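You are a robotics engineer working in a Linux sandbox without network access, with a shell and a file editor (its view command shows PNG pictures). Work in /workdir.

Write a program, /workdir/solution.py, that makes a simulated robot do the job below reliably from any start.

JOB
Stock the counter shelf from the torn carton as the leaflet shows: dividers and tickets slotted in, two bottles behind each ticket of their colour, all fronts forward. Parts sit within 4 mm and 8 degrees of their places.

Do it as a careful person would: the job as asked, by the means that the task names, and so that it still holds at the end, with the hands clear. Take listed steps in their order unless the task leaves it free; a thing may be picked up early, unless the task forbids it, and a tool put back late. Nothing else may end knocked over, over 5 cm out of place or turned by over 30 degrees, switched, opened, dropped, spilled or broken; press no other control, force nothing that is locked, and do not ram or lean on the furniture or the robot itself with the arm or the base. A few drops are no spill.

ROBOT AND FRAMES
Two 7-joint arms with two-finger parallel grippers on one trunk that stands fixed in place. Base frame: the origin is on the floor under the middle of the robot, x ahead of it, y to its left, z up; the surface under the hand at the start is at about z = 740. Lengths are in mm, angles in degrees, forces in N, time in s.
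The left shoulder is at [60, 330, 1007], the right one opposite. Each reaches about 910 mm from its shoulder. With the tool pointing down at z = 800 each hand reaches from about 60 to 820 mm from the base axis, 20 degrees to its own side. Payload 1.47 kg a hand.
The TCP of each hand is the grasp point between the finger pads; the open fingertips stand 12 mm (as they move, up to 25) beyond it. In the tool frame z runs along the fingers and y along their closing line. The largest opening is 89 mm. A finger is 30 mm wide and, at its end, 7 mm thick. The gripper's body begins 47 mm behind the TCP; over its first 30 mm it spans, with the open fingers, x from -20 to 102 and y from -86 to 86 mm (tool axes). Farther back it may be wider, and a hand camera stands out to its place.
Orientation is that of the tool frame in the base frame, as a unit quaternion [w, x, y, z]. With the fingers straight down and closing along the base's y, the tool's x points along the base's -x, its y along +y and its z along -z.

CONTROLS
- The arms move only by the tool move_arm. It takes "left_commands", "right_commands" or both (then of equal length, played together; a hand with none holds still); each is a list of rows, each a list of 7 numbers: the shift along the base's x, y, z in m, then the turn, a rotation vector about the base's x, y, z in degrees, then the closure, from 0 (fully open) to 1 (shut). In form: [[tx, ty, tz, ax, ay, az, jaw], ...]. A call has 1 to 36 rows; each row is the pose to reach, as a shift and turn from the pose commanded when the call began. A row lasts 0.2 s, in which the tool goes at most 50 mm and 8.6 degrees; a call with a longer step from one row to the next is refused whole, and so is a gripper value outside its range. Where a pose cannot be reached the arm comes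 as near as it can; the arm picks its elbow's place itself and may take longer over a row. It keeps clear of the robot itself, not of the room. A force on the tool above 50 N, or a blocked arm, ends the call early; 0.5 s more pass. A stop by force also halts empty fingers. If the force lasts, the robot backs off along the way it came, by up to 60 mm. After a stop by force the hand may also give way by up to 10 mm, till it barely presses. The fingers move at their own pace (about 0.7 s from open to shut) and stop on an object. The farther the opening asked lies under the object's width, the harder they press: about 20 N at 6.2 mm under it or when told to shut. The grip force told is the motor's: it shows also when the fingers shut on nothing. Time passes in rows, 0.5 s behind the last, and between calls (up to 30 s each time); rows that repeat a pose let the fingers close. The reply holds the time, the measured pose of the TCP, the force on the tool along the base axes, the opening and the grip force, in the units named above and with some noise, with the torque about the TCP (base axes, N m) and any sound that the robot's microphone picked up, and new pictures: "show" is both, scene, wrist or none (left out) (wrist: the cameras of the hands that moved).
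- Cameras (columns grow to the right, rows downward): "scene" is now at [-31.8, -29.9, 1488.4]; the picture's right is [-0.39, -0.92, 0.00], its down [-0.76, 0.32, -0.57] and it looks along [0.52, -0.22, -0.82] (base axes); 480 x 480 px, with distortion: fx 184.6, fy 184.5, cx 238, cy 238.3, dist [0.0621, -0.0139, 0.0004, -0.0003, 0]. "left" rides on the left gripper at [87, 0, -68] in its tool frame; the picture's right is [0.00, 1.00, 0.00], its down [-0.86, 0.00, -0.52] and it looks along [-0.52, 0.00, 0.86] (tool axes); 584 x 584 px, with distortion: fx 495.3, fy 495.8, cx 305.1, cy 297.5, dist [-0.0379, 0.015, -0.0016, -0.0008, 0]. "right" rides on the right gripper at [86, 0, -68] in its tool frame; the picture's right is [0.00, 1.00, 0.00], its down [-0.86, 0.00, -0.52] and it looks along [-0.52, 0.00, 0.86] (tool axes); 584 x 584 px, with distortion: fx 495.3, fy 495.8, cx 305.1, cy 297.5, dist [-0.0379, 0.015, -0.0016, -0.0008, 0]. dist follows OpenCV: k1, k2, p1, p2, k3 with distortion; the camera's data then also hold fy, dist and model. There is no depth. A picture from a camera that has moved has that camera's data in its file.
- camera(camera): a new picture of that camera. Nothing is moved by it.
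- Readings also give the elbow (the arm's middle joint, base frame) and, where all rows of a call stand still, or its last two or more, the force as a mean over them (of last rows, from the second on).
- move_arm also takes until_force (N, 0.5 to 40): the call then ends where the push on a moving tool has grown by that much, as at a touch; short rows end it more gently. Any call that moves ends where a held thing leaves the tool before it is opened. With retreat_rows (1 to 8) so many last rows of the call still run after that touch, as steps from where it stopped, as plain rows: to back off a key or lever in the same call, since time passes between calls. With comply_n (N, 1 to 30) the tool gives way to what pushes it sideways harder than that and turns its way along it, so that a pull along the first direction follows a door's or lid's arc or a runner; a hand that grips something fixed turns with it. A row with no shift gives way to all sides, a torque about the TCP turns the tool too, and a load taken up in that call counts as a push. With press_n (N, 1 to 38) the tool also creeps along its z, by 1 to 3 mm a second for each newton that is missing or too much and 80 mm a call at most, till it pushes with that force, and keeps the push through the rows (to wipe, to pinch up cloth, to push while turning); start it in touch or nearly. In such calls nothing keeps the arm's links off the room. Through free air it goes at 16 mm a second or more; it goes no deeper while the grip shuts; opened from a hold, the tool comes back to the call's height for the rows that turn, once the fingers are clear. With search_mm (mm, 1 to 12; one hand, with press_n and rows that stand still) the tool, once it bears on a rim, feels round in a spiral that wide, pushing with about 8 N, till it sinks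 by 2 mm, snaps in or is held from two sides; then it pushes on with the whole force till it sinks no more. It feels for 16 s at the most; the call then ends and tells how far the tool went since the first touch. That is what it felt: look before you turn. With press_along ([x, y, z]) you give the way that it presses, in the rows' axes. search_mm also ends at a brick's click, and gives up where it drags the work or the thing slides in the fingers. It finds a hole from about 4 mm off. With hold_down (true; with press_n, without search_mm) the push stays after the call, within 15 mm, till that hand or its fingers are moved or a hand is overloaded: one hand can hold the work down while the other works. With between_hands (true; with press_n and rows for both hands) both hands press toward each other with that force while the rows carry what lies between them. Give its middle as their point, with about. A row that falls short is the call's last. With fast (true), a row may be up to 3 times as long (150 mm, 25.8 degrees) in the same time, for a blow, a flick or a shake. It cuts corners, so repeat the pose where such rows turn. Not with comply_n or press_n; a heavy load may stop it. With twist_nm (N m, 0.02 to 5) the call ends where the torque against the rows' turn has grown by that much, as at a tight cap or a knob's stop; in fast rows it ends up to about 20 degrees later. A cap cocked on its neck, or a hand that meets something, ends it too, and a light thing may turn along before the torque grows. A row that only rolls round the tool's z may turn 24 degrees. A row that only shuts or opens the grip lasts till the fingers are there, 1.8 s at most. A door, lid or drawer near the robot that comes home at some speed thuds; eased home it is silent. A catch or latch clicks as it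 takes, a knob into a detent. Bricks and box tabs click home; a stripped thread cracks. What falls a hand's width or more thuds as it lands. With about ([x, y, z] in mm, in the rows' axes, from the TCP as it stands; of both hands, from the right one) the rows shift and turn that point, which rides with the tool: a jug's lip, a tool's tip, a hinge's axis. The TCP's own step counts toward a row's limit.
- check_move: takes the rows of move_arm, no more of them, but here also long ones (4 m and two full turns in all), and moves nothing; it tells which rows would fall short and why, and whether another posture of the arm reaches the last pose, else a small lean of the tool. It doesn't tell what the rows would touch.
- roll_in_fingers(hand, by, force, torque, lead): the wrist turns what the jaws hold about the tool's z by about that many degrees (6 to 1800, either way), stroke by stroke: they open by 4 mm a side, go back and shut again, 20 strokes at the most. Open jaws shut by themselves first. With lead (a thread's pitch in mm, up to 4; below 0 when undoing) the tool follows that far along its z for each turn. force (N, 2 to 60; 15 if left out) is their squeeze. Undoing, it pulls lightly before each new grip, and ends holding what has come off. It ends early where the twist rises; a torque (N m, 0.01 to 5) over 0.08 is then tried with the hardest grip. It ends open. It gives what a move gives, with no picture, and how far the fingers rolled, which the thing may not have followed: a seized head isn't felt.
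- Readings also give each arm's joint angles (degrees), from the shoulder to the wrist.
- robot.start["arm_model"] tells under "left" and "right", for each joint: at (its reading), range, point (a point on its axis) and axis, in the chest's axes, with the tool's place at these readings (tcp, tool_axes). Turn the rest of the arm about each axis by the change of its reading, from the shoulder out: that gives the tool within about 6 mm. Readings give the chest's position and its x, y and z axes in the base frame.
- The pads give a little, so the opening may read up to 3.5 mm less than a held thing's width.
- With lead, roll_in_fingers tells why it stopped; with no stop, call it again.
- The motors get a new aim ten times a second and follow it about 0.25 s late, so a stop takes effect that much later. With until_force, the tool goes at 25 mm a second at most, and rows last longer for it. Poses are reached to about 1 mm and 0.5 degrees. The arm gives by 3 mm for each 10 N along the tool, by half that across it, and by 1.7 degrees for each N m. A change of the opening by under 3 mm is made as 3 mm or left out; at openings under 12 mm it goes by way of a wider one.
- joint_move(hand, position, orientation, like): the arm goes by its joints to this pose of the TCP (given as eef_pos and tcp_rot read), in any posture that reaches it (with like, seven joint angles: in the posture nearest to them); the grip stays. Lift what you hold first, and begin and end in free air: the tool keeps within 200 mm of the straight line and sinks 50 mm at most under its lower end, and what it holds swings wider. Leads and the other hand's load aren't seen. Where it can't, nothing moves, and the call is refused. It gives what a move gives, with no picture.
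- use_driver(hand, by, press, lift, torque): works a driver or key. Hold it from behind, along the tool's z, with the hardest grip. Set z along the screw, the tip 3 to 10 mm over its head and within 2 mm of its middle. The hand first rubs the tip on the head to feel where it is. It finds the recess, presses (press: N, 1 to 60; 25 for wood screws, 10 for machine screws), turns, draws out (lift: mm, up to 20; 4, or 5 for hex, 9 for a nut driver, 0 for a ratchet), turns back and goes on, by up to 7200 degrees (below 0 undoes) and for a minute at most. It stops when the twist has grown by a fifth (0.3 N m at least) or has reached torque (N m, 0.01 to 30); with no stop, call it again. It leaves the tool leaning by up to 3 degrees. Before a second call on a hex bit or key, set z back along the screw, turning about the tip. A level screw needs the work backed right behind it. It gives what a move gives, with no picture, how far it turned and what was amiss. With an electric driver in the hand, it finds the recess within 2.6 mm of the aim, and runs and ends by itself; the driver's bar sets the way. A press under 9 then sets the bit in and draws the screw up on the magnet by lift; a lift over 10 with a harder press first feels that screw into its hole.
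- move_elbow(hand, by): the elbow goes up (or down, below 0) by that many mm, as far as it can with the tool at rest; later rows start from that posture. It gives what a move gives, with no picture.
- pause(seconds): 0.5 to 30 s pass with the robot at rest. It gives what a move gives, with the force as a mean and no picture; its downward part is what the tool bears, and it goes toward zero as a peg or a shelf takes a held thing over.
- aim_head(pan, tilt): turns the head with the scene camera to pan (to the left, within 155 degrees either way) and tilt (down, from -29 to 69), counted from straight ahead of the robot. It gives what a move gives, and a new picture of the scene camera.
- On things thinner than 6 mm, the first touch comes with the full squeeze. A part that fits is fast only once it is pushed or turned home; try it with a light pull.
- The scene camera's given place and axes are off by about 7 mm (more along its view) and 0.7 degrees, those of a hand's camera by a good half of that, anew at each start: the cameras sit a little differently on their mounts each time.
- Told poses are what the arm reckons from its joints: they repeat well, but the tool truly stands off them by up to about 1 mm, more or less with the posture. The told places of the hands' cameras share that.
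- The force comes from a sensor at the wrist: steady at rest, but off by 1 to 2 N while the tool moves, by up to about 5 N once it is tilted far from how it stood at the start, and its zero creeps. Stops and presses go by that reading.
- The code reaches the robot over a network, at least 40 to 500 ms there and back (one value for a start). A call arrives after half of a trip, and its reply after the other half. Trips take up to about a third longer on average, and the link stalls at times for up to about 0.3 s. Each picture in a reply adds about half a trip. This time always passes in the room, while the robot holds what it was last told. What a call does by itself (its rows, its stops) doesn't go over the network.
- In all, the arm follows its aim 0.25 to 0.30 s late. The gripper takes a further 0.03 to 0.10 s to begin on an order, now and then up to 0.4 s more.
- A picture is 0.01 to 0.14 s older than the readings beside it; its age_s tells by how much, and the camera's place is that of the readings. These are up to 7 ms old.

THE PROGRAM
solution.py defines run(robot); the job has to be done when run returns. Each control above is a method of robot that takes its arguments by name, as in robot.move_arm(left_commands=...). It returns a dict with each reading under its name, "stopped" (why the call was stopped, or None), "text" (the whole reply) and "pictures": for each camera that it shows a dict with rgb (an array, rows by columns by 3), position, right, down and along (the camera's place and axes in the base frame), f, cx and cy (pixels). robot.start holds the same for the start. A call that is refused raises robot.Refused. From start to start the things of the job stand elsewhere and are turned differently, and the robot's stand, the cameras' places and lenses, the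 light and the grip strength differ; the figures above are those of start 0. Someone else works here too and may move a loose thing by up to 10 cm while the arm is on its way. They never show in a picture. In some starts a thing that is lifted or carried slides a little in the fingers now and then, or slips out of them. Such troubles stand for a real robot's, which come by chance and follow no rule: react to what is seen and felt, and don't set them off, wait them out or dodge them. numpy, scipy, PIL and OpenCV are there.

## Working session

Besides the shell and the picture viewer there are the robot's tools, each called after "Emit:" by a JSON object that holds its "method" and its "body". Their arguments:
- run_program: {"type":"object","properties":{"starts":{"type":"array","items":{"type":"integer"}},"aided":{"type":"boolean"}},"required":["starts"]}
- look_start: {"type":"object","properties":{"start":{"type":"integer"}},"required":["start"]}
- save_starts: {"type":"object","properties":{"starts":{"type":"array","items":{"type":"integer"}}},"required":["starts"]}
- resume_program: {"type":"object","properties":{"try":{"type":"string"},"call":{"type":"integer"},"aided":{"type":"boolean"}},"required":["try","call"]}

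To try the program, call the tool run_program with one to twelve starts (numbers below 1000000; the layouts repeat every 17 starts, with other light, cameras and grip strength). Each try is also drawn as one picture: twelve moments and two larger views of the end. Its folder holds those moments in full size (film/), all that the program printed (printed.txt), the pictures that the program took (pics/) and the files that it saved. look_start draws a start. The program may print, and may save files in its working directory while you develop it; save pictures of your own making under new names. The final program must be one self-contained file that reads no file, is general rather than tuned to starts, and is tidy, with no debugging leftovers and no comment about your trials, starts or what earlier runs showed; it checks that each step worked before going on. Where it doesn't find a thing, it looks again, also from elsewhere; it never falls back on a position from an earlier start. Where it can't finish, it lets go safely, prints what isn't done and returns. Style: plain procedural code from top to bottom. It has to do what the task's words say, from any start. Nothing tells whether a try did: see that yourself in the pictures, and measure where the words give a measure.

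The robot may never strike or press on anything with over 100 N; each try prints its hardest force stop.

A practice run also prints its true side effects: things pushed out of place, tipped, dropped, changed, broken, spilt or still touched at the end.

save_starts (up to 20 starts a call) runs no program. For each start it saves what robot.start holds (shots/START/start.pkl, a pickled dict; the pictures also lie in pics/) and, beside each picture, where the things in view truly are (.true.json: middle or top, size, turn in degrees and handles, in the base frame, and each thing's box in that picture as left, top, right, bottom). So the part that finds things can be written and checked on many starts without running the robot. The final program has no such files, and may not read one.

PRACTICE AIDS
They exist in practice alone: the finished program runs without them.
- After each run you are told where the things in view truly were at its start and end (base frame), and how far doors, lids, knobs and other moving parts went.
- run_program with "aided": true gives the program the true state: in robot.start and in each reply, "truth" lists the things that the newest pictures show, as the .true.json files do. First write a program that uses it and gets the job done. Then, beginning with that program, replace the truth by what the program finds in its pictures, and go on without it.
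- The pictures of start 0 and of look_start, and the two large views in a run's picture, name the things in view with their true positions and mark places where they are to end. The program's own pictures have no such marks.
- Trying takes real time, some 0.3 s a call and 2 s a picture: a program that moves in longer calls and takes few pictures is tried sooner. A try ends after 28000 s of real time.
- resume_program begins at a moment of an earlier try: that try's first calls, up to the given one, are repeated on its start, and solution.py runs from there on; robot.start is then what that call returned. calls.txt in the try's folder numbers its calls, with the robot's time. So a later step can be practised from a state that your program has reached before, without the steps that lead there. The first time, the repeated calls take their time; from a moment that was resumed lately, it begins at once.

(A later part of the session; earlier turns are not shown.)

```bash
cd /workdir && ls && wc -l src/*.py && cat src/a_core.py src/b_shapes.py
```

```text
base.py
cal5.pkl
col.py
dev.py
dev_head.py
drops.py
ed.py
ev.py
ev.sh
exp1.py
exp2.py
exp3.py
exp4.py
exp5.py
exp_motion.py
f2.py
f3.py
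f4.py
faces.pkl
fitmodel.py
found.pkl
lay.py
lib.py
m4.pkl
m4b.pkl
mk.py
mont.py
off.py
p.prof
pics
prog.py
runs
sh.sh
shapefit.py
shapes.pkl
shots
solution.py
src
start0
t1.py
t10.py
t11.py
t12.py
t13.py
t14.py
t15.py
t2.py
t3.py
t4.py
t5.py
t6.py
t7.py
t8.py
t9.py
v
  208 src/a_core.py
  161 src/b_shapes.py
  200 src/c_pictures.py
   56 src/d_fixtures.py
  287 src/e_parts.py
   90 src/f_travel.py
  115 src/g_looking.py
  187 src/h_planning.py
   80 src/i_handling.py
  127 src/y_run.py
 1511 total
"""Stock the counter shelf as its leaflet shows: dividers, tickets, back row, front row.

The right arm does the work and its wrist camera does the looking. Lengths are in mm and
angles in degrees. A pose is a 4 x 4 matrix. A box is a pose with three half sizes.
"""
import functools
import itertools

import cv2
import numpy as np
from scipy import ndimage, optimize
from scipy.spatial.transform import Rotation

X, Y, Z = np.eye(3)
DOWN = np.diag([-1.0, 1.0, -1.0])
SHOULDER = np.array([60.0, -330.0, 1007.0])
WRIST_SPAN = 635.0
TABLE_HEIGHT = 740.0
TABLE_FRONT = 245.0
WIDE_OPEN = 89.0
LENS = np.array([86.0, 0.0, -68.0])
SIGHT = np.array([-0.52, 0.0, 0.86])

world = {}


# ------------------------------------------------------------------ geometry

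def unit(vector):
    return vector / (np.linalg.norm(vector, axis=-1, keepdims=True) + 1e-12)


def turn(axis, degrees=1.0):
    return cv2.Rodrigues(np.radians(np.asarray(axis, float) * degrees))[0]


def turn_of(rotation):
    return Rotation.from_matrix(rotation).as_rotvec(degrees=True)


def heading(degrees):
    return turn(Z, degrees) @ X


def bearing(vector):
    return np.degrees(np.arctan2(vector[1], vector[0]))


def wrapped(degrees):
    return (degrees + 180) % 360 - 180


def frame(position=(0, 0, 0), rotation=np.eye(3)):
    pose = np.eye(4)
    pose[:3, :3], pose[:3, 3] = rotation, position
    return pose


def standing(x, y, z, yaw):
    return frame((x, y, z), turn(Z, yaw))


def inverse(pose):
    return frame(-pose[:3, 3] @ pose[:3, :3], pose[:3, :3].T)


def apply(pose, points):
    return np.asarray(points) @ pose[:3, :3].T + pose[:3, 3]


def shifted(pose, shift):
    return frame(pose[:3, 3] + shift, pose[:3, :3])


def turned_about(pose, rotation, pivot):
    return frame(pivot + rotation @ (pose[:3, 3] - pivot), rotation @ pose[:3, :3])


def difference(a, b):
    """Distance and angle between two poses."""
    return np.linalg.norm(a[:3, 3] - b[:3, 3]), np.linalg.norm(turn_of(a[:3, :3] @ b[:3, :3].T))


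def lattice(*axes):
    return np.stack(np.meshgrid(*axes, indexing="ij"), -1)


# ------------------------------------------------------------------ the arm

def azimuth(position):
    return bearing(position - SHOULDER)


def tool_rotation(yaw, swing=(0, 0, 0)):
    """Fingers down, turned about the vertical by yaw, then swung about a level axis."""
    return turn(Z, yaw) @ turn(swing) @ DOWN


def yaw_and_swing(pose):
    """Undo tool_rotation, with the yaw counted within the range of the last joint."""
    axis = np.cross(-Z, pose[:3, 2])
    swing = unit(axis) * np.degrees(np.arctan2(np.linalg.norm(axis), -pose[2, 2]))
    yaw = bearing((turn(-swing) @ pose[:3, :3] @ DOWN)[:, 0])
    middle = azimuth(pose[:3, 3]) - 168
    return middle + wrapped(yaw - middle), turn(Z, -yaw) @ swing


def stretch(pose):
    """How far the wrist has to be from the shoulder."""
    arm = pose[:3, 3] - 247 * pose[:3, 2] - SHOULDER
    along = arm @ pose[:3, 2]
    return np.hypot(along, np.sqrt(max(arm @ arm - along ** 2, 0)) - 76)


def tilt_of(axis):
    return np.degrees(np.arccos(np.clip(axis[2], -1, 1)))


def reachable(pose):
    return (tilt_of(-pose[:3, 2]) < 66 and 200 < stretch(pose) <= WRIST_SPAN
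            and -310 < yaw_and_swing(pose)[0] - azimuth(pose[:3, 3]) < -20)


def eased(pose, pivot):
    """Lean the tool about the pivot just so far that the arm reaches."""
    axis = heading(azimuth(pose[:3, 3]) - 90)
    for lean in np.arange(0, 60, 0.5):
        leaned = turned_about(pose, turn(axis, lean), pivot)
        if stretch(leaned) <= WRIST_SPAN:
            break
    return leaned


def between(start, end, step=36.0):
    """Poses from start to end that take the wrist the way round that it can go."""
    (yaw0, swing0), (yaw1, swing1) = yaw_and_swing(start), yaw_and_swing(end)
    shift = end[:3, 3] - start[:3, 3]
    count = int(max(np.linalg.norm(shift) / step, (abs(yaw1 - yaw0) + np.linalg.norm(swing1 - swing0)) / 7.5)) + 1
    return [frame(start[:3, 3] + shift * t, tool_rotation(yaw0 + (yaw1 - yaw0) * t, swing0 + (swing1 - swing0) * t))
            for t in np.arange(1, count + 1) / count]


def measured_pose():
    w, x, y, z = world["reply"]["right_tcp_rot"]
    return frame(world["reply"]["right_eef_pos"], Rotation.from_quat([x, y, z, w]).as_matrix())


def opening():
    return world["reply"]["right_gripper_width"]


def rows_for(poses):
    start = world["commanded"]
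    return [[*((pose[:3, 3] - start[:3, 3]) / 1000).tolist(), *turn_of(pose[:3, :3] @ start[:3, :3].T).tolist(), world["jaw"]]
            for pose in poses]


def move(poses, width=None, step=40.0, hold=1, **options):
    """Go through the poses. Returns None on arrival, else "lost", "touch" or "short"."""
    if width is not None:
        world["jaw"] = float(np.clip(1 - width / WIDE_OPEN, 0, 1))
    path, last = [], world["commanded"]
    for pose in poses:
        shift, twist = pose[:3, 3] - last[:3, 3], turn_of(pose[:3, :3] @ last[:3, :3].T)
        count = int(max(np.linalg.norm(shift) / step, np.linalg.norm(twist) / 8.2)) + 1
        path += [frame(last[:3, 3] + shift * t, turn(twist, t) @ last[:3, :3]) for t in np.arange(1, count + 1) / count]
        last = pose
    path += [last] * hold
    for first in range(0, len(path), 36):
        piece = path[first:first + 36]
        reply = world["reply"] = world["robot"].move_arm(right_commands=rows_for(piece), **options)
        distance, angle = difference(measured_pose(), piece[-1])
        if reply["stopped"] or distance > 5 or angle > 4:
            world["commanded"] = measured_pose()
            if not reply["stopped"]:
                return "short"
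            return "lost" if "left the tool" in reply["stopped"] else "touch"
        world["commanded"] = piece[-1]
    return None


def raise_elbow():
    """Bring the elbow back over the arm's own plane when it has drifted to one side."""
    joints = world["reply"]["right_joint angles"]
    if abs(joints[2]) < 45 or abs(joints[1]) < 10:
        return
    pose = world["commanded"]
    around = azimuth(pose[:3, 3])
    like = [around, 0.0, 0.0, joints[3], 0.0, joints[5], float(np.clip(around - yaw_and_swing(pose)[0] - 180, -170, 170))]
    try:
        world["reply"] = world["robot"].joint_move(hand="right", position=world["reply"]["right_eef_pos"],
                                                   orientation=world["reply"]["right_tcp_rot"], like=[float(a) for a in like])
    except world["robot"].Refused:
        return
    world["commanded"] = measured_pose()


def stow_left_arm():
    shift = (np.array([330.0, 520.0, 1130.0]) - world["reply"]["left_eef_pos"]) / 1000
    count = int(np.linalg.norm(shift) / 0.04) + 1
    world["reply"] = world["robot"].move_arm(left_commands=[[*(shift * k / count).tolist(), 0, 0, 0, 0] for k in range(1, count + 1)])


def viewpoint(target, yaw, tilt, distance):
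    """Tool pose whose camera looks at the target along the yaw, tilted from straight down."""
    rotation = tool_rotation(yaw, -Y * (tilt - 31))
    return eased(frame(target - rotation @ (LENS + distance * SIGHT), rotation), target)


# ------------------------------------------------------------------ shapes
# Boxes are kept as rows: three axes, the middle, the half sizes. The fixtures' x runs away
# from the robot. A part stands on its origin, with x along its width and its front toward -y.

def blocks(*extents):
    """Boxes from their extents (x from, x to, y from, y to, z from, z to)."""
    ends = np.array(extents, float).reshape(-1, 3, 2)
    return np.concatenate([np.tile(np.eye(3), (len(ends), 1, 1)), ends.mean(2)[:, None], abs(np.diff(ends))[:, None, :, 0] / 2], 1)


def placed(boxes, pose):
    moved = boxes.copy()
    moved[:, :4] = boxes[:, :4] @ pose[:3, :3].T
    moved[:, 3] += pose[:3, 3]
    return moved


def grown(boxes, margin):
    bigger = boxes.copy()
    bigger[:, 4] += margin
    return bigger


def corners(boxes):
    signs = np.array(list(itertools.product((-1, 1), repeat=3)))
    return boxes[:, 3:4] + (signs * boxes[:, 4:5]) @ boxes[:, :3]


def rim(x, y, half_x, half_y, z):
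    points = [(x + i * half_x, y + j * half_y, z) for i, j in ((-1, -1), (1, -1), (1, 1), (-1, 1))]
    return list(zip(points, points[1:] + points[:1]))


def dotted(lines, spacing=5.0):
    """Points along the lines, and the direction at each."""
    points, directions = [], []
    for start, end in np.array(lines, float):
        count = max(2, int(np.linalg.norm(end - start) / spacing))
        points += list(np.linspace(start, end, count + 2)[1:-1])
        directions += [unit(end - start)] * count
    return np.array(points), np.array(directions)


LANES = {"pink": 105.0, "yellow": 35.0, "blue": -35.0, "black": -105.0}
DIVIDER_SLOTS = (-70.0, 0.0, 70.0)
BOTTLE_ROWS = (22.5, -22.5)
SHELF_FLOOR = 30.0
TICKET_SLOT = (-75.6, 19.8)
TICKET_SOCKETS = [(x, -72.0) for x in (-75.0, -25.0, 25.0, 75.0)]
DIVIDER_SOCKETS = [(0.0, y) for y in (16.0, 58.0, 100.0)]
RACK_FLOOR = 8.0


def shelf_shape():
    boxes = [(-67.5, 67.5, -140, 140, 0, 30), (-70.4, -67.5, -140, 140, 0, 46), (-82.5, -67.5, -140, 140, 0, 32),
             (67.5, 70.4, -140, 140, 0, 99.5)]
    lines = [((x, -140, z), (x, 140, z)) for x, z in ((-67.5, 46), (-70.4, 46), (-82.5, 32), (-82.5, 0), (67.5, 99.5), (67.5, 46))]
    for side in (-1, 1):
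        inner, outer = side * 140, side * 143.8
        boxes += [(-70.2, 70.2, inner, outer, 0, 85), (-42, 42, outer, side * 163, 0, 3)]
        lines += [((-82.5, inner, 0), (-82.5, inner, 32)), ((-82.5, inner, 32), (-70.4, inner, 32)),
                  ((-70.2, inner, 85), (67.5, inner, 85)), ((-70.2, outer, 85), (67.5, outer, 85)),
                  ((-70.2, outer, 85), (-70.2, outer, 0)), ((-53.5, inner, 30), (53.5, inner, 30))]
        for y in LANES.values():
            low, high = (y + way * (35 if abs(y + way * 35) > 100 else 29.6) for way in (-1, 1))
            boxes.append((side * 53.5, side * 67.5, low, high, 0, 46))
            lines += [((side * 53.5, low, z), (side * 53.5, high, z)) for z in (30, 46)]
        for y, way in itertools.product(DIVIDER_SLOTS, (-1, 1)):
            lines += [((side * 53.5, y + way * 5.4, 46), (side * 67.5, y + way * 5.4, 46)),
                      ((side * 53.5, y + way * 2.5, 30), (side * 53.5, y + way * 2.5, 41))]
    for y in LANES.values():
        lines += rim(-77.3, y, 3.2, 28.5, 32)
    return dict(boxes=blocks(*boxes), edges=dotted(lines))


def rack_shape():
    boxes, lines = [(-100, 100, -125, 125, 0, 8)], rim(0, 0, 99.9, 124.7, 8)
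    for sockets, half_x, half_y in ((TICKET_SOCKETS, 7.6, 32), (DIVIDER_SOCKETS, 72.6, 7.7)):
        for x, y in sockets:
            boxes.append((x - half_x, x + half_x, y - half_y, y + half_y, 0, 20))
            lines += rim(x, y, half_x, half_y, 8) + rim(x, y, half_x, half_y, 20) + rim(x, y, half_x - 3.1, half_y - 3.1, 20)
    return dict(boxes=blocks(*boxes), edges=dotted(lines))


def ring_shape(heights, half_widths, half_depths, squareness, boxes):
    """A part as a stack of rounded rectangles, closed below and above."""
    angles = np.arange(40) * np.pi / 20
    power = np.pad(np.broadcast_to(squareness, len(heights)), 1, "edge")[:, None]
    radius = (abs(np.cos(angles)) ** power + abs(np.sin(angles)) ** power) ** (-1 / power)
    mesh = np.stack([np.r_[0.01, half_widths, 0.01][:, None] * radius * np.cos(angles),
                     np.r_[0.01, half_depths, 0.01][:, None] * radius * np.sin(angles),
                     np.pad(heights, 1, "edge")[:, None] + 0 * radius], -1)
    beside = np.roll(mesh, -1, 1)
    return dict(mesh=mesh, boxes=blocks(*boxes), height=heights[-1],
                normals=unit(np.cross(beside[1:] - mesh[:-1], mesh[1:] - beside[:-1])),
                middles=(mesh[1:] + mesh[:-1] + beside[1:] + beside[:-1]) / 4)


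def bottle_shape(half_widths, squareness):
    heights = [0, 2.6, 8, 21, 36, 52, 67, 83, 95, 101.5, 106, 109, 109.01, 135]
    half_depths = [13.4, 14.9, 15.1, 15.2, 15.3, 15.3, 15.3, 15.3, 15.0, 14.8, 14.3, 13.9, 13.5, 12.2]
    return ring_shape(heights, half_widths + [19.4, 17.0], half_depths, [squareness] * 12 + [2.6, 2.6],
                      [(-26.5, 26.5, -15.5, 15.5, 0, 109), (-19, 19, -13.2, 13.2, 109, 135)])


SHAPES = {
    "shelf": shelf_shape(),
    "rack": rack_shape(),
    "carton": dict(boxes=blocks((-125, 125, -142, 142, 0, 5), (-125, -119, -142, 142, 0, 85), (119, 125, -142, 142, 0, 85),
                                (-125, 125, -142, -136, 0, 85), (-125, 125, 136, 142, 0, 85))),
    "leaflet": dict(boxes=placed(blocks((0, 60, -212, 212, 0, 300)), frame(rotation=turn(Y, 27)))),
    "divider": ring_shape([0, 14, 28, 43, 49, 53.6, 56.9, 58], [66.5] * 4 + [65.3, 62.1, 57.2, 51.5], [2] * 8, 60,
                          [(-66.5, 66.5, -2, 2, 0, 58)]),
    "ticket": dict(ring_shape([0, 14, 29, 43], [26] * 4, [2] * 4, 60, [(-26, 26, -2, 2, 0, 43)]),
                   price_box=dotted([[(x, -2.1, z) for x, z, _ in line] for line in rim(0, 22.3, 22.7, 7.7, 0)], 2.6)),
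    "pink": bottle_shape([22.3, 23.7, 25.2, 26.2, 24.4, 21.9, 21.6, 23.0, 23.8, 22.7, 21.4, 20.2], 2.4),
    "yellow": bottle_shape([20.5, 23.5, 24.6, 26.0, 26.4, 25.6, 24.3, 21.7, 19.7, 19.4, 19.4, 19.4], 2.2),
    "blue": bottle_shape([18.8, 20.0, 20.5, 21.7, 22.8, 24.0, 25.3, 26.4, 26.6, 26.4, 24.3, 20.0], 3.1),
    "black": bottle_shape([24.5, 26.0, 26.4, 26.6, 26.7, 26.7, 26.7, 26.7, 26.7, 26.7, 25.8, 23.4], 4.3),
}


def new_thing(kind, pose, colour=None):
    return dict(kind=kind, colour=colour, pose=pose, shape=SHAPES[colour if kind == "bottle" else kind],
                faced=False, squared=False, doubted=False, views=[], moves=0)


def boxes_of(things):
    return np.concatenate([placed(thing["shape"]["boxes"], thing["pose"]) for thing in things] + [np.zeros((0, 5, 3))])


def middle_of(part):
    return apply(part["pose"], Z * part["shape"]["height"] / 2)


def others(*excluded):
    """Every thing whose place is known, but for the given ones."""
    return [thing for thing in world["things"] if thing["pose"] is not None and not any(thing is other for other in excluded)]


def parts(*kinds):
    return [thing for thing in world["things"] if thing["kind"] in kinds]


def fingertip(width):
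    return 25 - 0.93 * (55 - np.sqrt(55 ** 2 - (width / 2 - 8) ** 2))


def finger_boxes(width):
    """Both fingers and their linkage, in the tool frame."""
    tip, extents = fingertip(width), []
    for half_x, inner, outer, back, front in ((14, 0, 7, 11, 0), (15, 0, 13.5, 44, 11), (10, 2, 21, 53, 44),
                                              (10, 2, 35, 61, 53), (10, 2, 51, 100, 61)):
        outer = min(width / 2 + outer, 87)
        extents += [(-half_x, half_x, side * (width / 2 + inner), side * outer, tip - back, tip - front) for side in (-1, 1)]
    return blocks(*extents)


PALM_BOXES = blocks((-20, 20, -53, 53, -77, -47), (-38, 38, -53, 53, -150, -77), (20, 102, -25, 25, -125, -52), (-46, 46, -46, 46, -290, -150))
```

```bash
cd /workdir && cat src/c_pictures.py src/d_fixtures.py
```

```text
# ------------------------------------------------------------------ pictures

CUES = {  # hue, saturation and brightness, the last as a share of the picture's grey
    "black": ((0, 360), (0.0, 0.30), (0.0, 0.42)),
    "pink": ((285, 338), (0.11, 1), (0.3, 9)),
    "yellow": ((43, 60), (0.45, 1), (0.35, 9)),
    "blue": ((192, 245), (0.33, 1), (0.2, 9)),
    "green": ((68, 115), (0.35, 1), (0.2, 9)),
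    "glass": ((145, 188), (0.06, 0.22), (0.5, 9)),
    "card": ((15, 41), (0.3, 1), (0.1, 0.72)),
    "wood": ((20, 41), (0.24, 1), (0.72, 9)),
    "grey": ((0, 360), (0.0, 0.06), (0.42, 9)),
}
CUE = {name: number for number, name in enumerate(CUES, 1)}
UNSEEN = 255


def camera_of(view):
    return view["told"] @ world["mount"]


def eye_of(view):
    return camera_of(view)[:3, 3]


def project(view, points):
    camera, picture = camera_of(view), view["lens"]
    local = (points - camera[:3, 3]) @ camera[:3, :3]
    x, y = (local[..., axis] / np.maximum(local[..., 2], 1.0) for axis in (0, 1))
    k1, k2, p1, p2 = picture["dist"][:4]
    square = np.minimum(x * x + y * y, 1.5)
    scale = 1 + k1 * square + k2 * square ** 2 + 2 * (p1 * y + p2 * x).clip(-0.1, 0.1)
    return np.stack([picture["f"] * (x * scale + p2 * square) + picture["cx"], picture["fy"] * (y * scale + p1 * square) + picture["cy"]], -1)


def view_from(picture):
    """A wrist picture with its colour cast taken out and each pixel given a cue."""
    rgb = cv2.GaussianBlur(picture["rgb"].astype(np.float32), (0, 0), 0.8) + 1
    sample = rgb[::5, ::5].reshape(-1, 3)
    level = sample.mean(1)
    greyish = (np.ptp(sample, axis=1) < 0.25 * level) & (level > 0.5 * np.percentile(level, 80))
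    greyish |= not greyish.any()
    world["casts"].append(np.median(sample[greyish] / level[greyish, None], 0))
    rgb /= (np.median(world["casts"], 0) * np.percentile(level[greyish], 60)).astype(np.float32)
    hsv = cv2.cvtColor(cv2.GaussianBlur(rgb, (0, 0), 0.8), cv2.COLOR_RGB2HSV)
    cues = np.zeros(rgb.shape[:2], np.uint8)
    for name, limits in CUES.items():
        cues[cv2.inRange(hsv, *map(tuple, np.array(limits, float).T.tolist())) > 0] = CUE[name]
    cues[hsv[..., 2] < 0.2] = CUE["black"]
    axes = Rotation.from_matrix(np.array([picture["right"], picture["down"], picture["along"]], float).T).as_matrix()
    view = dict(told=frame(picture["position"], axes), lens={key: picture[key] for key in ("f", "fy", "cx", "cy", "dist")},
                rgb=rgb, tones=np.sqrt(rgb + 0.05), cues=cues)
    rays = lattice(np.arange(len(cues)) - picture["cy"], np.arange(len(cues)) - picture["cx"], [picture["f"]])[:, :, 0] @ axes.T[[1, 0, 2]]
    off_table = rays[..., 0] * (view["told"][2, 3] - TABLE_HEIGHT) < rays[..., 2] * (view["told"][0, 3] - TABLE_FRONT)
    cues[off_table & (cues == CUE["black"])] = UNSEEN
    fingers = placed(grown(finger_boxes(opening()), 4.5), measured_pose())
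    for outline in project(view, corners(fingers)):
        cv2.fillConvexPoly(cues, cv2.convexHull(outline.clip(-5000, 5000).astype(np.int32)), UNSEEN)
    cues[:3], cues[-3:], cues[:, :3], cues[:, -3:] = (UNSEEN,) * 4
    return view


def cues_at(view, points):
    pixels = np.round(project(view, points)).clip(0, len(view["cues"]) - 1).astype(int)
    return view["cues"][pixels[..., 1], pixels[..., 0]]


def sampled(image, pixels):
    return cv2.remap(image, pixels.astype(np.float32), None, cv2.INTER_LINEAR, borderMode=cv2.BORDER_REPLICATE)


def screened(eye, points, boxes):
    """Which points have one of the boxes between them and the eye."""
    if not len(points):
        return np.zeros(0, bool)
    middle = points.mean(0)
    along = np.clip((boxes[:, 3] - eye) @ (middle - eye) / np.sum((middle - eye) ** 2), 0, 1)
    aside = np.linalg.norm(eye + along[:, None] * (middle - eye) - boxes[:, 3], axis=1)
    boxes = boxes[aside < np.linalg.norm(boxes[:, 4], axis=1) + np.linalg.norm(points - middle, axis=1).max()]
    start = np.einsum("bij,bj->bi", boxes[:, :3], eye - boxes[:, 3])
    way = ((points - eye) @ boxes[:, :3].reshape(-1, 3).T).reshape(len(points), -1, 3) + 1e-9
    low, high = (-boxes[:, 4] - start) / way, (boxes[:, 4] - start) / way
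    enter, leave = np.minimum(low, high).max(2), np.maximum(low, high).min(2)
    return ((enter < leave) & (enter < 1) & (leave > 0)).any(1)


def in_sight(view, points, thing):
    """Which points on the thing the camera can see."""
    own = thing["shape"]["boxes"].copy()
    own[:, 4] = own[:, 4] * (0.7, 0.7, 0.97) if thing["kind"] == "bottle" else own[:, 4] - 0.7
    seen = cues_at(view, points) != UNSEEN
    seen[seen] = ~screened(eye_of(view), points[seen], np.concatenate([placed(own, thing["pose"]), grown(boxes_of(others(thing)), -0.7)]))
    return seen


# ------------------------------------------------------------------ fitting shapes to edges

def outline_of(thing, view):
    """The points where the view should show an edge of the thing, and that edge's direction."""
    shape, pose = thing["shape"], thing["pose"]
    if "edges" in shape:
        points, directions = shape["edges"]
    else:
        mesh = shape["mesh"]
        facing = np.sum((apply(inverse(pose), eye_of(view)) - shape["middles"]) * shape["normals"], -1) > 0
        crease = np.sum(shape["normals"][1:] * shape["normals"][:-1], -1) < 0.5
        ring, around = np.nonzero((facing[1:] != facing[:-1]) | (crease & facing[1:]))
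        starts, ends = mesh[ring + 1, around], mesh[ring + 1, (around + 1) % mesh.shape[1]]
        ring, around = np.nonzero(facing != np.roll(facing, 1, 1))
        upright = mesh[ring + 1, around, 2] - mesh[ring, around, 2] > 1
        starts, ends = np.r_[starts, mesh[ring, around][upright]], np.r_[ends, mesh[ring + 1, around][upright]]
        counts = np.round(np.linalg.norm(ends - starts, axis=1) / 2.6).astype(int)
        which = np.repeat(np.arange(len(counts)), counts)
        share = (np.arange(len(which)) - np.repeat(np.cumsum(counts) - counts, counts) + 0.5) / counts[which]
        points, directions = starts[which] + (ends - starts)[which] * share[:, None], unit(ends - starts)[which]
        if "price_box" in shape and thing["faced"] and unit(eye_of(view) - pose[:3, 3]) @ pose[:3, 1] < -0.25:
            points, directions = np.r_[points, shape["price_box"][0]], np.r_[directions, shape["price_box"][1]]
    points, directions = apply(pose, points), directions @ pose[:3, :3].T
    seen = in_sight(view, points, thing)
    return points[seen], directions[seen]


def find_edges(thing, view, reach, slide=0):
    """Look across the expected outline for edges, after sliding it as a whole to where it fits best.

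    Returns the outline's points, their normals in the picture, and how far along these the edge is (NaN for none).
    """
    points, directions = outline_of(thing, view)
    if len(points) < 20:
        return points[:0], np.zeros((0, 2)), np.zeros(0)
    pixels = project(view, points)
    along = unit(project(view, points + directions) - pixels)
    normals = along[:, ::-1] * (-1, 1)
    span = int(reach + 1.5 * slide) + 2
    steps = np.arange(-span, span + 0.1, 0.5)
    across = pixels[:, None] + steps[:, None] * normals[:, None]
    profile = sum(sampled(view["tones"], across + offset * along[:, None]) for offset in (-1.5, 0, 1.5)) / 3
    slope = np.linalg.norm(np.roll(profile, -1, 1) - np.roll(profile, 1, 1), axis=2)
    slope[:, [0, -1]] = 0
    rows, expected = np.arange(len(points)), np.zeros(len(points))
    if slide:
        offsets = lattice(*[np.arange(-slide, slide + 1)] * 2).reshape(-1, 2) @ normals.T
        strength = ndimage.gaussian_filter1d(slope / (slope + 0.06), 1.5, axis=1)
        expected = offsets[strength[rows, np.round(2 * (offsets + span)).astype(int)].sum(1).argmax()]
    peaks = (slope >= np.roll(slope, -1, 1)) & (slope > np.roll(slope, 1, 1)) & (slope > 0.014)
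    away = (steps - expected[:, None]) / reach
    merit = peaks * np.sqrt(slope) * np.exp(-away ** 2) * (abs(away) <= 1)
    best = merit.argmax(1).clip(1, len(steps) - 2)
    before, at, after = (slope[rows, best + k] for k in (-1, 0, 1))
    offset = steps[best] + 0.25 * (before - after) / np.minimum(before - 2 * at + after, -1e-6)
    return points, normals, np.where(merit.max(1) > 0, offset, np.nan)


FREE = (30, 30, 30, 30, 30, 30)
LEVEL = (30, 30, 0.5, 0.01, 0.01, 30)


def fit(things, views, stages, slack=LEVEL, calibrate=False):
    """Move the things until their outlines lie on the edges in the views.

    A stage is the reach and slide of one search for edges. The slack says how readily a thing
    shifts and turns along each base axis. With calibrate, the camera's seat on the hand is fitted too.
    """
    count = 6 * len(things)
    stiffness = 1 / np.r_[np.tile(slack, len(things)), np.repeat((3, 0.4) if calibrate else (1e-4, 1e-4), 3), np.full(3 * len(views), 0.25)] ** 2
    total = np.zeros(len(stiffness))
    for reach, slide in stages:
        slopes, misses = [], []
        for (i, thing), (j, view) in itertools.product(enumerate(things), enumerate(views)):
            points, normals, offsets = find_edges(thing, view, reach, slide)
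            points, normals, offsets = (array[np.isfinite(offsets)] for array in (points, normals, offsets))
            camera = camera_of(view)
            push = np.einsum("nkd,nd->nk", project(view, points[:, None] + np.eye(3)) - project(view, points)[:, None], normals)
            slope = np.zeros((len(points), len(total)))
            slope[:, 6 * i:6 * i + 6] = np.c_[push, np.radians(np.cross(points - pivot_of(thing), push))]
            slope[:, count:count + 6] = -np.c_[push @ camera[:3, :3], np.radians(np.cross(points - camera[:3, 3], push)) @ camera[:3, :3]]
            slope[:, count + 6 + 3 * j:count + 9 + 3 * j] = push
            slopes.append(slope)
            misses.append(offsets)
        slopes, misses = np.concatenate(slopes), np.concatenate(misses)
        change = np.zeros(len(total))
        for scale in np.geomspace(reach + slide, max(0.6, reach / 4), 5):
            weights = 0.3 / (1 + ((slopes @ change - misses) / scale) ** 2)
            change = np.linalg.solve((slopes.T * weights) @ slopes + np.diag(stiffness), (slopes.T * weights) @ misses - stiffness * total)
        total[:count + 6] += change[:count + 6]
        for thing, step in zip(things, change[:count].reshape(-1, 6)):
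            thing["pose"] = shifted(turned_about(thing["pose"], turn(step[3:]), pivot_of(thing)), step[:3])
        world["mount"] = world["mount"] @ frame(change[count:count + 3], turn(change[count + 3:count + 6]))


def pivot_of(thing):
    return middle_of(thing) if "height" in thing["shape"] else thing["pose"][:3, 3]


def edge_support(thing, views):
    """The share of the expected outline that the views show."""
    offsets = np.concatenate([find_edges(thing, view, 3)[2] for view in views])
    return np.sum(abs(offsets) < 1.5) / (len(offsets) + 10)


# ------------------------------------------------------------------ finding the fixtures

AREA = ((220.0, 1000.0), (-930.0, 430.0))


def patch(cue, half_x, half_y, z):
    """Marks for a rectangle: its cue just inside the border, and not just outside."""
    inside, outside = (dotted(rim(0, 0, half_x + margin, half_y + margin, z), 30)[0] for margin in (-12, 14))
    return [(cue, point, 1 / len(inside)) for point in inside] + [(cue, point, -0.7 / len(outside)) for point in outside]


def drawing(y, z, spacing, drop):
    """Marks for a row of pink, yellow and blue bottles drawn on the leaflet."""
    return [(colour, (0.51 * (z - k * drop), y - k * spacing, z - k * drop), 1 / 12) for k, colour in enumerate(("pink", "yellow", "blue"))]


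MARKS = {
    "shelf": patch("glass", 53.5, 140, 30) + [("green", (-76, y, 32), 1 / 20) for y in np.linspace(-130, 130, 10)],
    "rack": patch("wood", 100, 125, 8),
    "carton": patch("card", 125, 142, 35),
    "leaflet": drawing(178, 68, 17, 4) + drawing(66, 84, 25, 8) + drawing(-82, 70, 30, 0) + drawing(-127, 187, 17.5, 4),
}


def share_of_cue(views, points, cue):
    """For each point, the share of the views that see the cue there."""
    seen = np.array([cues_at(view, points) for view in views])
    return (seen == CUE[cue]).sum(0) / ((seen != UNSEEN).sum(0) + 0.5)


def locate(kind, views, step=4.0):
    """Where on the table a fixture's marks agree best with the views, and how well."""
    xs, ys = (np.arange(low, high, step) for low, high in AREA)
    maps = {}
    for cue, point, _ in MARKS[kind]:
        if (cue, point[2]) not in maps:
            share = share_of_cue(views, lattice(xs, ys, [TABLE_HEIGHT + point[2]])[:, :, 0], cue)
            maps[cue, point[2]] = np.pad(ndimage.gaussian_filter(share, 1.0), 60).astype(np.float32)
    best = (-np.inf, None)
    for yaw in np.arange(-60, 60.1, 1.5):
        score = np.zeros((len(xs), len(ys)), np.float32)
        for cue, point, weight in MARKS[kind]:
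            i, j = np.round(turn(Z, yaw) @ point / step).astype(int)[:2] + 60
            score += weight * maps[cue, point[2]][i:i + len(xs), j:j + len(ys)]
        i, j = np.unravel_index(score.argmax(), score.shape)
        if score[i, j] > best[0]:
            best = (score[i, j], standing(xs[i], ys[j], TABLE_HEIGHT, yaw))
    return best


def socket_poses(kind):
    """Where plates of this kind stand in the rack."""
    sockets, yaw = (TICKET_SOCKETS, -90) if kind == "ticket" else (DIVIDER_SOCKETS, 0)
    return [world["rack"]["pose"] @ standing(x, y, RACK_FLOOR, yaw) for x, y in sockets]
```

```bash
cd /workdir && cat src/e_parts.py
```

```text
# ------------------------------------------------------------------ finding the parts

VOXEL = 6.0
ROUGH = ((6, 8), (5, 0), (3, 0))
SURE = 0.7
FINE = ((3, 0), (2, 0), (2, 0))
PRINT_LEVELS = {"pink": 0.017, "yellow": 0.021, "blue": 0.027, "black": 0.026, "name": 0.016}


def within(points, boxes):
    local = np.einsum("bij,nbj->nbi", boxes[:, :3], points[:, None] - boxes[:, 3])
    return (abs(local) <= boxes[:, 4]).all(2).any(1)


def table_height():
    return TABLE_HEIGHT if world["shelf"]["pose"] is None else world["shelf"]["pose"][2, 3]


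def floor_under(point):
    """The height of the table, or of the floor of the shelf or the carton, under a point."""
    for kind in ("shelf", "carton", "rack"):
        half = SHAPES[kind]["boxes"][0, 4]
        if world[kind]["pose"] is not None and (abs(apply(inverse(world[kind]["pose"]), point)[:2]) < half[:2]).all():
            return table_height() + 2 * half[2]
    return table_height()


def showing(part, views, most=6):
    """The nearest few views that have the part in the picture."""
    ends = apply(part["pose"], np.outer((0.3, 0.6, 0.9), Z) * part["shape"]["height"])
    good = [view for view in views if np.sum(cues_at(view, ends) != UNSEEN) >= 2]
    return sorted(good, key=lambda view: np.linalg.norm(view["told"][:3, 3] - ends[1]))[:most]


def colour_support(part, views):
    """The share of the part's visible skin that has its colour."""
    skin = part["shape"]["middles"][1:-1, ::2].reshape(-1, 3) * (0.85, 0.85, 1)
    normals = part["shape"]["normals"][1:-1, ::2].reshape(-1, 3)
    agree = []
    for view in views:
        eye = apply(inverse(part["pose"]), eye_of(view))
        points = apply(part["pose"], skin[np.sum(unit(eye - skin) * normals, 1) > 0.15])
        points = points[~screened(eye_of(view), points, boxes_of(others(part)))]
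        cues = cues_at(view, points)
        agree += list(cues[cues != UNSEEN] == CUE[part["colour"]])
    return np.sum(agree) / (len(agree) + 5)


def likeness(part, views):
    """From 0 to 1, how well the views bear out the part at its pose."""
    if not views or lowest_of(part) < table_height() - 5 or within(middle_of(part)[None], grown(boxes_of(others(part)), -1))[0]:
        return 0.0
    return edge_support(part, views) * (min(1.0, colour_support(part, views) / (0.25 if part["kind"] == "bottle" else 0.12)) if part["colour"] else 1.0)


def best_fit(part, guesses, views, slack):
    """Fit the part from each guessed pose and leave it at the best. Returns its likeness there."""
    tried = []
    for guess in guesses:
        part["pose"] = guess
        near = showing(part, views)
        if near:
            fit([part], near, ROUGH, slack)
            tried.append((likeness(part, near), part["pose"], near))
    if not tried:
        return 0.0
    _, part["pose"], near = max(tried, key=lambda entry: entry[0])
    fit([part], near, ROUGH + FINE, slack)
    return likeness(part, near)


def lowest_of(part):
    return apply(part["pose"], part["shape"]["mesh"])[..., 2].min()


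def settle(part, believed):
    """A bottle that all but stands on its floor, or a plate that all but lies on it, does so exactly.

    The fingers set a bottle's heading more truly than pictures tell it, so that heading is kept unless it is clearly wrong.
    """
    middle, floor, normal = middle_of(part), floor_under(middle_of(part)), part["pose"][:3, 1]
    part["squared"] = part["squared"] and difference(part["pose"], believed)[1] < 11
    if part["kind"] == "bottle" and tilt_of(part["pose"][:3, 2]) < 3 and abs(part["pose"][2, 3] - floor) < 3.5:
        part["pose"] = standing(*middle[:2], floor, bearing((believed if part["squared"] else part["pose"])[:3, 0]))
    elif part["kind"] != "bottle":
        if tilt_of(abs(normal)) < 3.5 and middle[2] < floor + 3.8:
            part["pose"] = turned_about(part["pose"], turn(np.cross(normal, Z), np.degrees(np.sign(normal[2]))), middle)
        if lowest_of(part) < floor + 1.5 and tilt_of(abs(normal)) < 40:
            part["pose"] = shifted(part["pose"], Z * (floor - lowest_of(part)))


def play_of(part):
    """The part's pose and, for a plate, that pose leaning either way or not quite down."""
    if part["kind"] == "bottle":
        return [part["pose"]]
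    foot, level = np.r_[middle_of(part)[:2], lowest_of(part)], np.cross(part["pose"][:3, 1], Z)
    return [turned_about(part["pose"], turn(level, lean), foot) for lean in (0, 5, -5, 9, -9)] + [shifted(part["pose"], Z * 5)]


def refit(part, views):
    """Fit the part where it is believed to be, or else near there. Returns its likeness."""
    if not views:
        return 0.0
    believed, tried = part["pose"], []
    for part["pose"] in play_of(part):
        fit([part], views, FINE, FREE)
        tried.append((likeness(part, views), part["pose"]))
    score, pose = max(tried, key=lambda entry: entry[0])
    if score < 0.8:
        wider = best_fit(part, [believed], views, FREE)
        if wider > score + 0.03:
            score, pose = wider, part["pose"]
    part["pose"] = pose if score >= SURE else believed
    settle(part, believed)
    return score


def print_on(part, views, side, low, high, level):
    """How richly printed a band across a face of the part looks: above 0 if more than the level, 0 if it is not well seen."""
    depth, border = (15, 3) if part["kind"] == "bottle" else (2, 1)
    points = apply(part["pose"], lattice(np.arange(-15, 16), [side * depth], np.arange(low, high))[:, 0])
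    readings = []
    for view in views:
        seen = ndimage.binary_erosion(in_sight(view, points.reshape(-1, 3), part).reshape(points.shape[:2]), iterations=border)
        if seen.sum() > 120 and unit(eye_of(view) - middle_of(part)) @ part["pose"][:3, 1] * side > 0.45:
            face = np.log(sampled(view["rgb"], project(view, points)) + 0.5)
            detail = np.linalg.norm(cv2.GaussianBlur(face, (0, 0), 1) - cv2.GaussianBlur(face, (0, 0), 2), axis=2)
            readings.append(np.log(np.percentile(detail[seen], 55) / PRINT_LEVELS[level] + 1e-3))
    return np.mean(readings) if readings else 0.0


def upside_down(part):
    return part["pose"] @ frame(Z * part["shape"]["height"], turn(Y, 180))


def read_facing(part, views):
    """Turn the part's pose so that its front and its top are where the views show them. Its facing stays unsure if they do not.

    A front is more richly printed than a back. A ticket has its name at the top, and a divider its round corners.
    Those are too faint where it stands on the bare table; there it is taken to be upright, which the shelf will show.
    """
    if part["kind"] == "divider":
        believed, support = part["pose"], edge_support(part, views)
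        faint = abs(believed[2, 2]) > 0.9 and floor_under(middle_of(part)) == table_height()
        part["pose"] = upside_down(part)
        if edge_support(part, views) < support + 0.005 + (1 if faint else 0.045) * believed[2, 2]:
            part["pose"] = believed
        part["faced"] = True
        return
    band = (41, 76) if part["kind"] == "bottle" else (13, 31)
    front = print_on(part, views, -1, *band, part["colour"]) - print_on(part, views, 1, *band, part["colour"])
    if abs(front) < 0.3:
        return
    part["pose"] = part["pose"] @ standing(0, 0, 0, 180 * (front < 0))
    if part["kind"] == "bottle":
        part["faced"] = tilt_of(part["pose"][:3, 2]) < 10
        return
    top = print_on(part, views, -1, 32, 41, "name") - print_on(part, views, -1, 2, 11, "name")
    if abs(top) > 0.25:
        part.update(faced=True, pose=part["pose"] if top > 0 else upside_down(part))


def voxels_of(views):
    """The points over the table, with the cue that each view sees there."""
    points = lattice(*(np.arange(low, high, VOXEL) for low, high in AREA), TABLE_HEIGHT + np.arange(3, 200, VOXEL)).astype(np.float32)
    return points, np.array([cues_at(view, points) for view in views])


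def cloud_of(part, views, voxels):
    """For each voxel that no known thing fills, how surely the views show the part's colour there."""
    points, cues = voxels
    cloud = np.zeros(points.shape[:3], np.float32)
    cue = CUE[part["colour"] or "grey"]
    likely = (cues == cue).sum(0) >= np.maximum(2, 0.3 * (cues != UNSEEN).sum(0))
    known = boxes_of(others(part))
    filled = np.concatenate([grown(boxes_of([thing]), 1 if thing["kind"] in MARKS else 4) for thing in others(part)])
    spots = np.argwhere(likely)
    for piece in np.array_split(spots, len(spots) // 3000 + 1):
        index = tuple(piece.T)
        seen = np.array([layer[index] for layer in cues])
        counts = np.array([~screened(eye_of(view), points[index], known) for view in views]) & (seen != UNSEEN)
        share = np.sum(counts & (seen == cue), 0) / (counts.sum(0) + 0.7)
        cloud[index] = share * ~within(points[index], filled)
    return cloud


def best_rod(cloud, points, tilts):
    """The middle and direction of the bottle-long line that runs through the most of the cloud."""
    thin = ndimage.gaussian_filter(cloud, 1.5) - 0.7 * ndimage.gaussian_filter(cloud, 5.0)
    spots = np.argwhere(thin > 0.1)
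    if tilts == [0]:
        spots = spots[abs(points[tuple(spots.T)][:, 2] - TABLE_HEIGHT - 88) < VOXEL]
    best = (0.1, None)
    for tilt in tilts if len(spots) else []:
        for way in np.linspace(0, 360, 1 + int(24 * np.sin(np.radians(tilt))), endpoint=False):
            direction = turn(heading(way), tilt) @ Z
            line = spots[:, None] + np.outer(np.linspace(-48, 48, 9), direction) / VOXEL
            score = ndimage.map_coordinates(thin, line.T, order=1).mean(0)
            if score.max() > best[0]:
                best = (score.max(), (points[tuple(spots[score.argmax()])].astype(float), direction))
    return best[1]


def search_bottle(part, views, voxels, upright):
    """Look for a bottle of the part's colour that is not known yet, upright or in any pose."""
    cloud, points = cloud_of(part, views, voxels), voxels[0]
    for _ in range(6):
        rod = best_rod(cloud, points, [0] if upright else list(range(0, 91, 15)))
        if rod is None:
            break
        middle, direction = rod
        if upright:
            guesses = [standing(*middle[:2], floor_under(middle), yaw) for yaw in range(0, 180, 30)]
        else:
            across = unit(np.cross(direction, Z + 0.01 * X))
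            guesses = [frame(middle - axis * 67, turn(axis, roll) @ np.c_[across, np.cross(axis, across), axis])
                       for axis in (direction, -direction) for roll in (0, 60, 120)]
        if best_fit(part, guesses, views, LEVEL if upright else FREE) > SURE:
            return True
        offset = points - middle
        cloud[np.linalg.norm(offset - (offset @ direction).clip(-50, 50)[..., None] * direction, axis=-1) < 18] = 0
    part["pose"] = None
    return False



def free_sockets(part):
    taken = grown(boxes_of([plate for plate in others(part) if plate["kind"] in ("divider", "ticket")]), 8)
    return [pose for pose in socket_poses(part["kind"]) if not within(apply(pose, [Z * 20, Z * 30 + X * 20, Z * 30 - X * 20]), taken).any()]


def unexplained_edges(part, view):
    """The view with the part's cue only along edges that could be the part's and belong to nothing known."""
    cue = CUE[part["colour"] or "grey"]
    edges = cv2.Canny(np.uint8((view["tones"] * 150).clip(0, 255)), 12, 28, L2gradient=True) > 0
    region = ndimage.binary_fill_holes(ndimage.maximum_filter(view["cues"] == cue, 7))
    edges &= region & ~ndimage.minimum_filter(region, 15) if part["colour"] else ndimage.maximum_filter(view["cues"] == cue, 7)
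    known = np.uint8(view["cues"] == UNSEEN)
    for thing in others(part, world["carton"]):
        if "edges" in thing["shape"]:
            for pixel in project(view, outline_of(thing, view)[0]).round().astype(int).tolist():
                cv2.circle(known, pixel, 3, 1, -1)
        else:
            for outline in project(view, corners(grown(boxes_of([thing]), 1.5))):
                cv2.fillConvexPoly(known, cv2.convexHull(outline.clip(-5000, 5000).astype(np.int32)), 1)
    near = cv2.distanceTransform(np.uint8(~edges | (known > 0)), cv2.DIST_L2, 3) < 3.5
    return dict(view, cues=np.where(near, cue, known * UNSEEN).astype(np.uint8))


def plate_guesses(part, cloud, points, keenness, count=250000):
    """Poses at which the plate's outline runs through the cloud, bred from random ones, best first."""
    random = np.random.default_rng(part["moves"])
    half_width, height = part["shape"]["boxes"][0, 4, 0], part["shape"]["height"]
    outline = dotted([[(x, 0, z) for x, z, _ in line] for line in rim(0, 0, half_width, height / 2, 0)], half_width / 5)[0].astype(np.float32)
    weights = (cloud ** 3 * keenness).ravel().astype(float)
    if weights.sum() == 0:
        return []
    tilts = np.where(random.random(count) < 0.5, random.normal(90, 12, count), random.uniform(-90, 90, count))
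    turns = Rotation.from_euler("ZXY", np.c_[random.uniform(0, 180, count), tilts, random.normal(0, 25, count)], degrees=True)
    middles = points.reshape(-1, 3)[random.choice(len(weights), count, p=weights / weights.sum())] - turns.apply(random.choice(outline, count))
    for spread in (1.0, 0.8, 0.6, 0.45, 0.3, 0.2, 0):
        dots = outline @ turns.as_matrix().transpose(0, 2, 1).astype(np.float32)
        middles[:, 2] = np.maximum(middles[:, 2], table_height() + 1.5 - dots[..., 2].min(1))
        dots += (middles - points[0, 0, 0])[:, None]
        score = ndimage.map_coordinates(ndimage.gaussian_filter(cloud ** 2, spread), dots.T / VOXEL, order=1, mode="nearest").mean(0)
        order = np.argsort(-score)
        kinds = np.c_[middles[order] / 14, abs(turns.apply(Y)[order]) * 4, abs(turns.apply(X)[order]) * 4].round()
        best = order[np.sort(np.unique(kinds, axis=0, return_index=True)[1])[:300]]
        guesses = [frame(middles[i], turns[i].as_matrix()) @ frame(-Z * height / 2) for i in best[:12]]
        best = np.repeat(best, 60)
        middles = middles[best] + random.normal(0, 3.5 * spread, (len(best), 3))
        turns = turns[best] * Rotation.from_rotvec(random.normal(0, spread, (len(best), 3)) / (9, half_width / 3.5, half_width / 3.5))
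    return guesses


def search_plate(part, views, spot):
    """Look for a divider or ticket in any pose, most keenly round the spot where it was lost."""
    edge_views = [unexplained_edges(part, view) for view in views]
    voxels = voxels_of(edge_views)
    cloud, distances = cloud_of(part, edge_views, voxels), np.linalg.norm(voxels[0] - spot, axis=-1)
    guesses = [guess for nearness in (70, 1000) for guess in plate_guesses(part, cloud * np.exp(-distances / nearness / 15), voxels[0], np.exp(-distances / nearness))]
    guesses += [upside_down(dict(part, pose=guess)) for guess in guesses if part["kind"] == "divider"]
    guesses += [pose for socket in free_sockets(part) for pose in play_of(dict(part, pose=socket))]
    if best_fit(part, guesses, views, FREE) < SURE:
        part["pose"] = None
    return part["pose"] is not None
```

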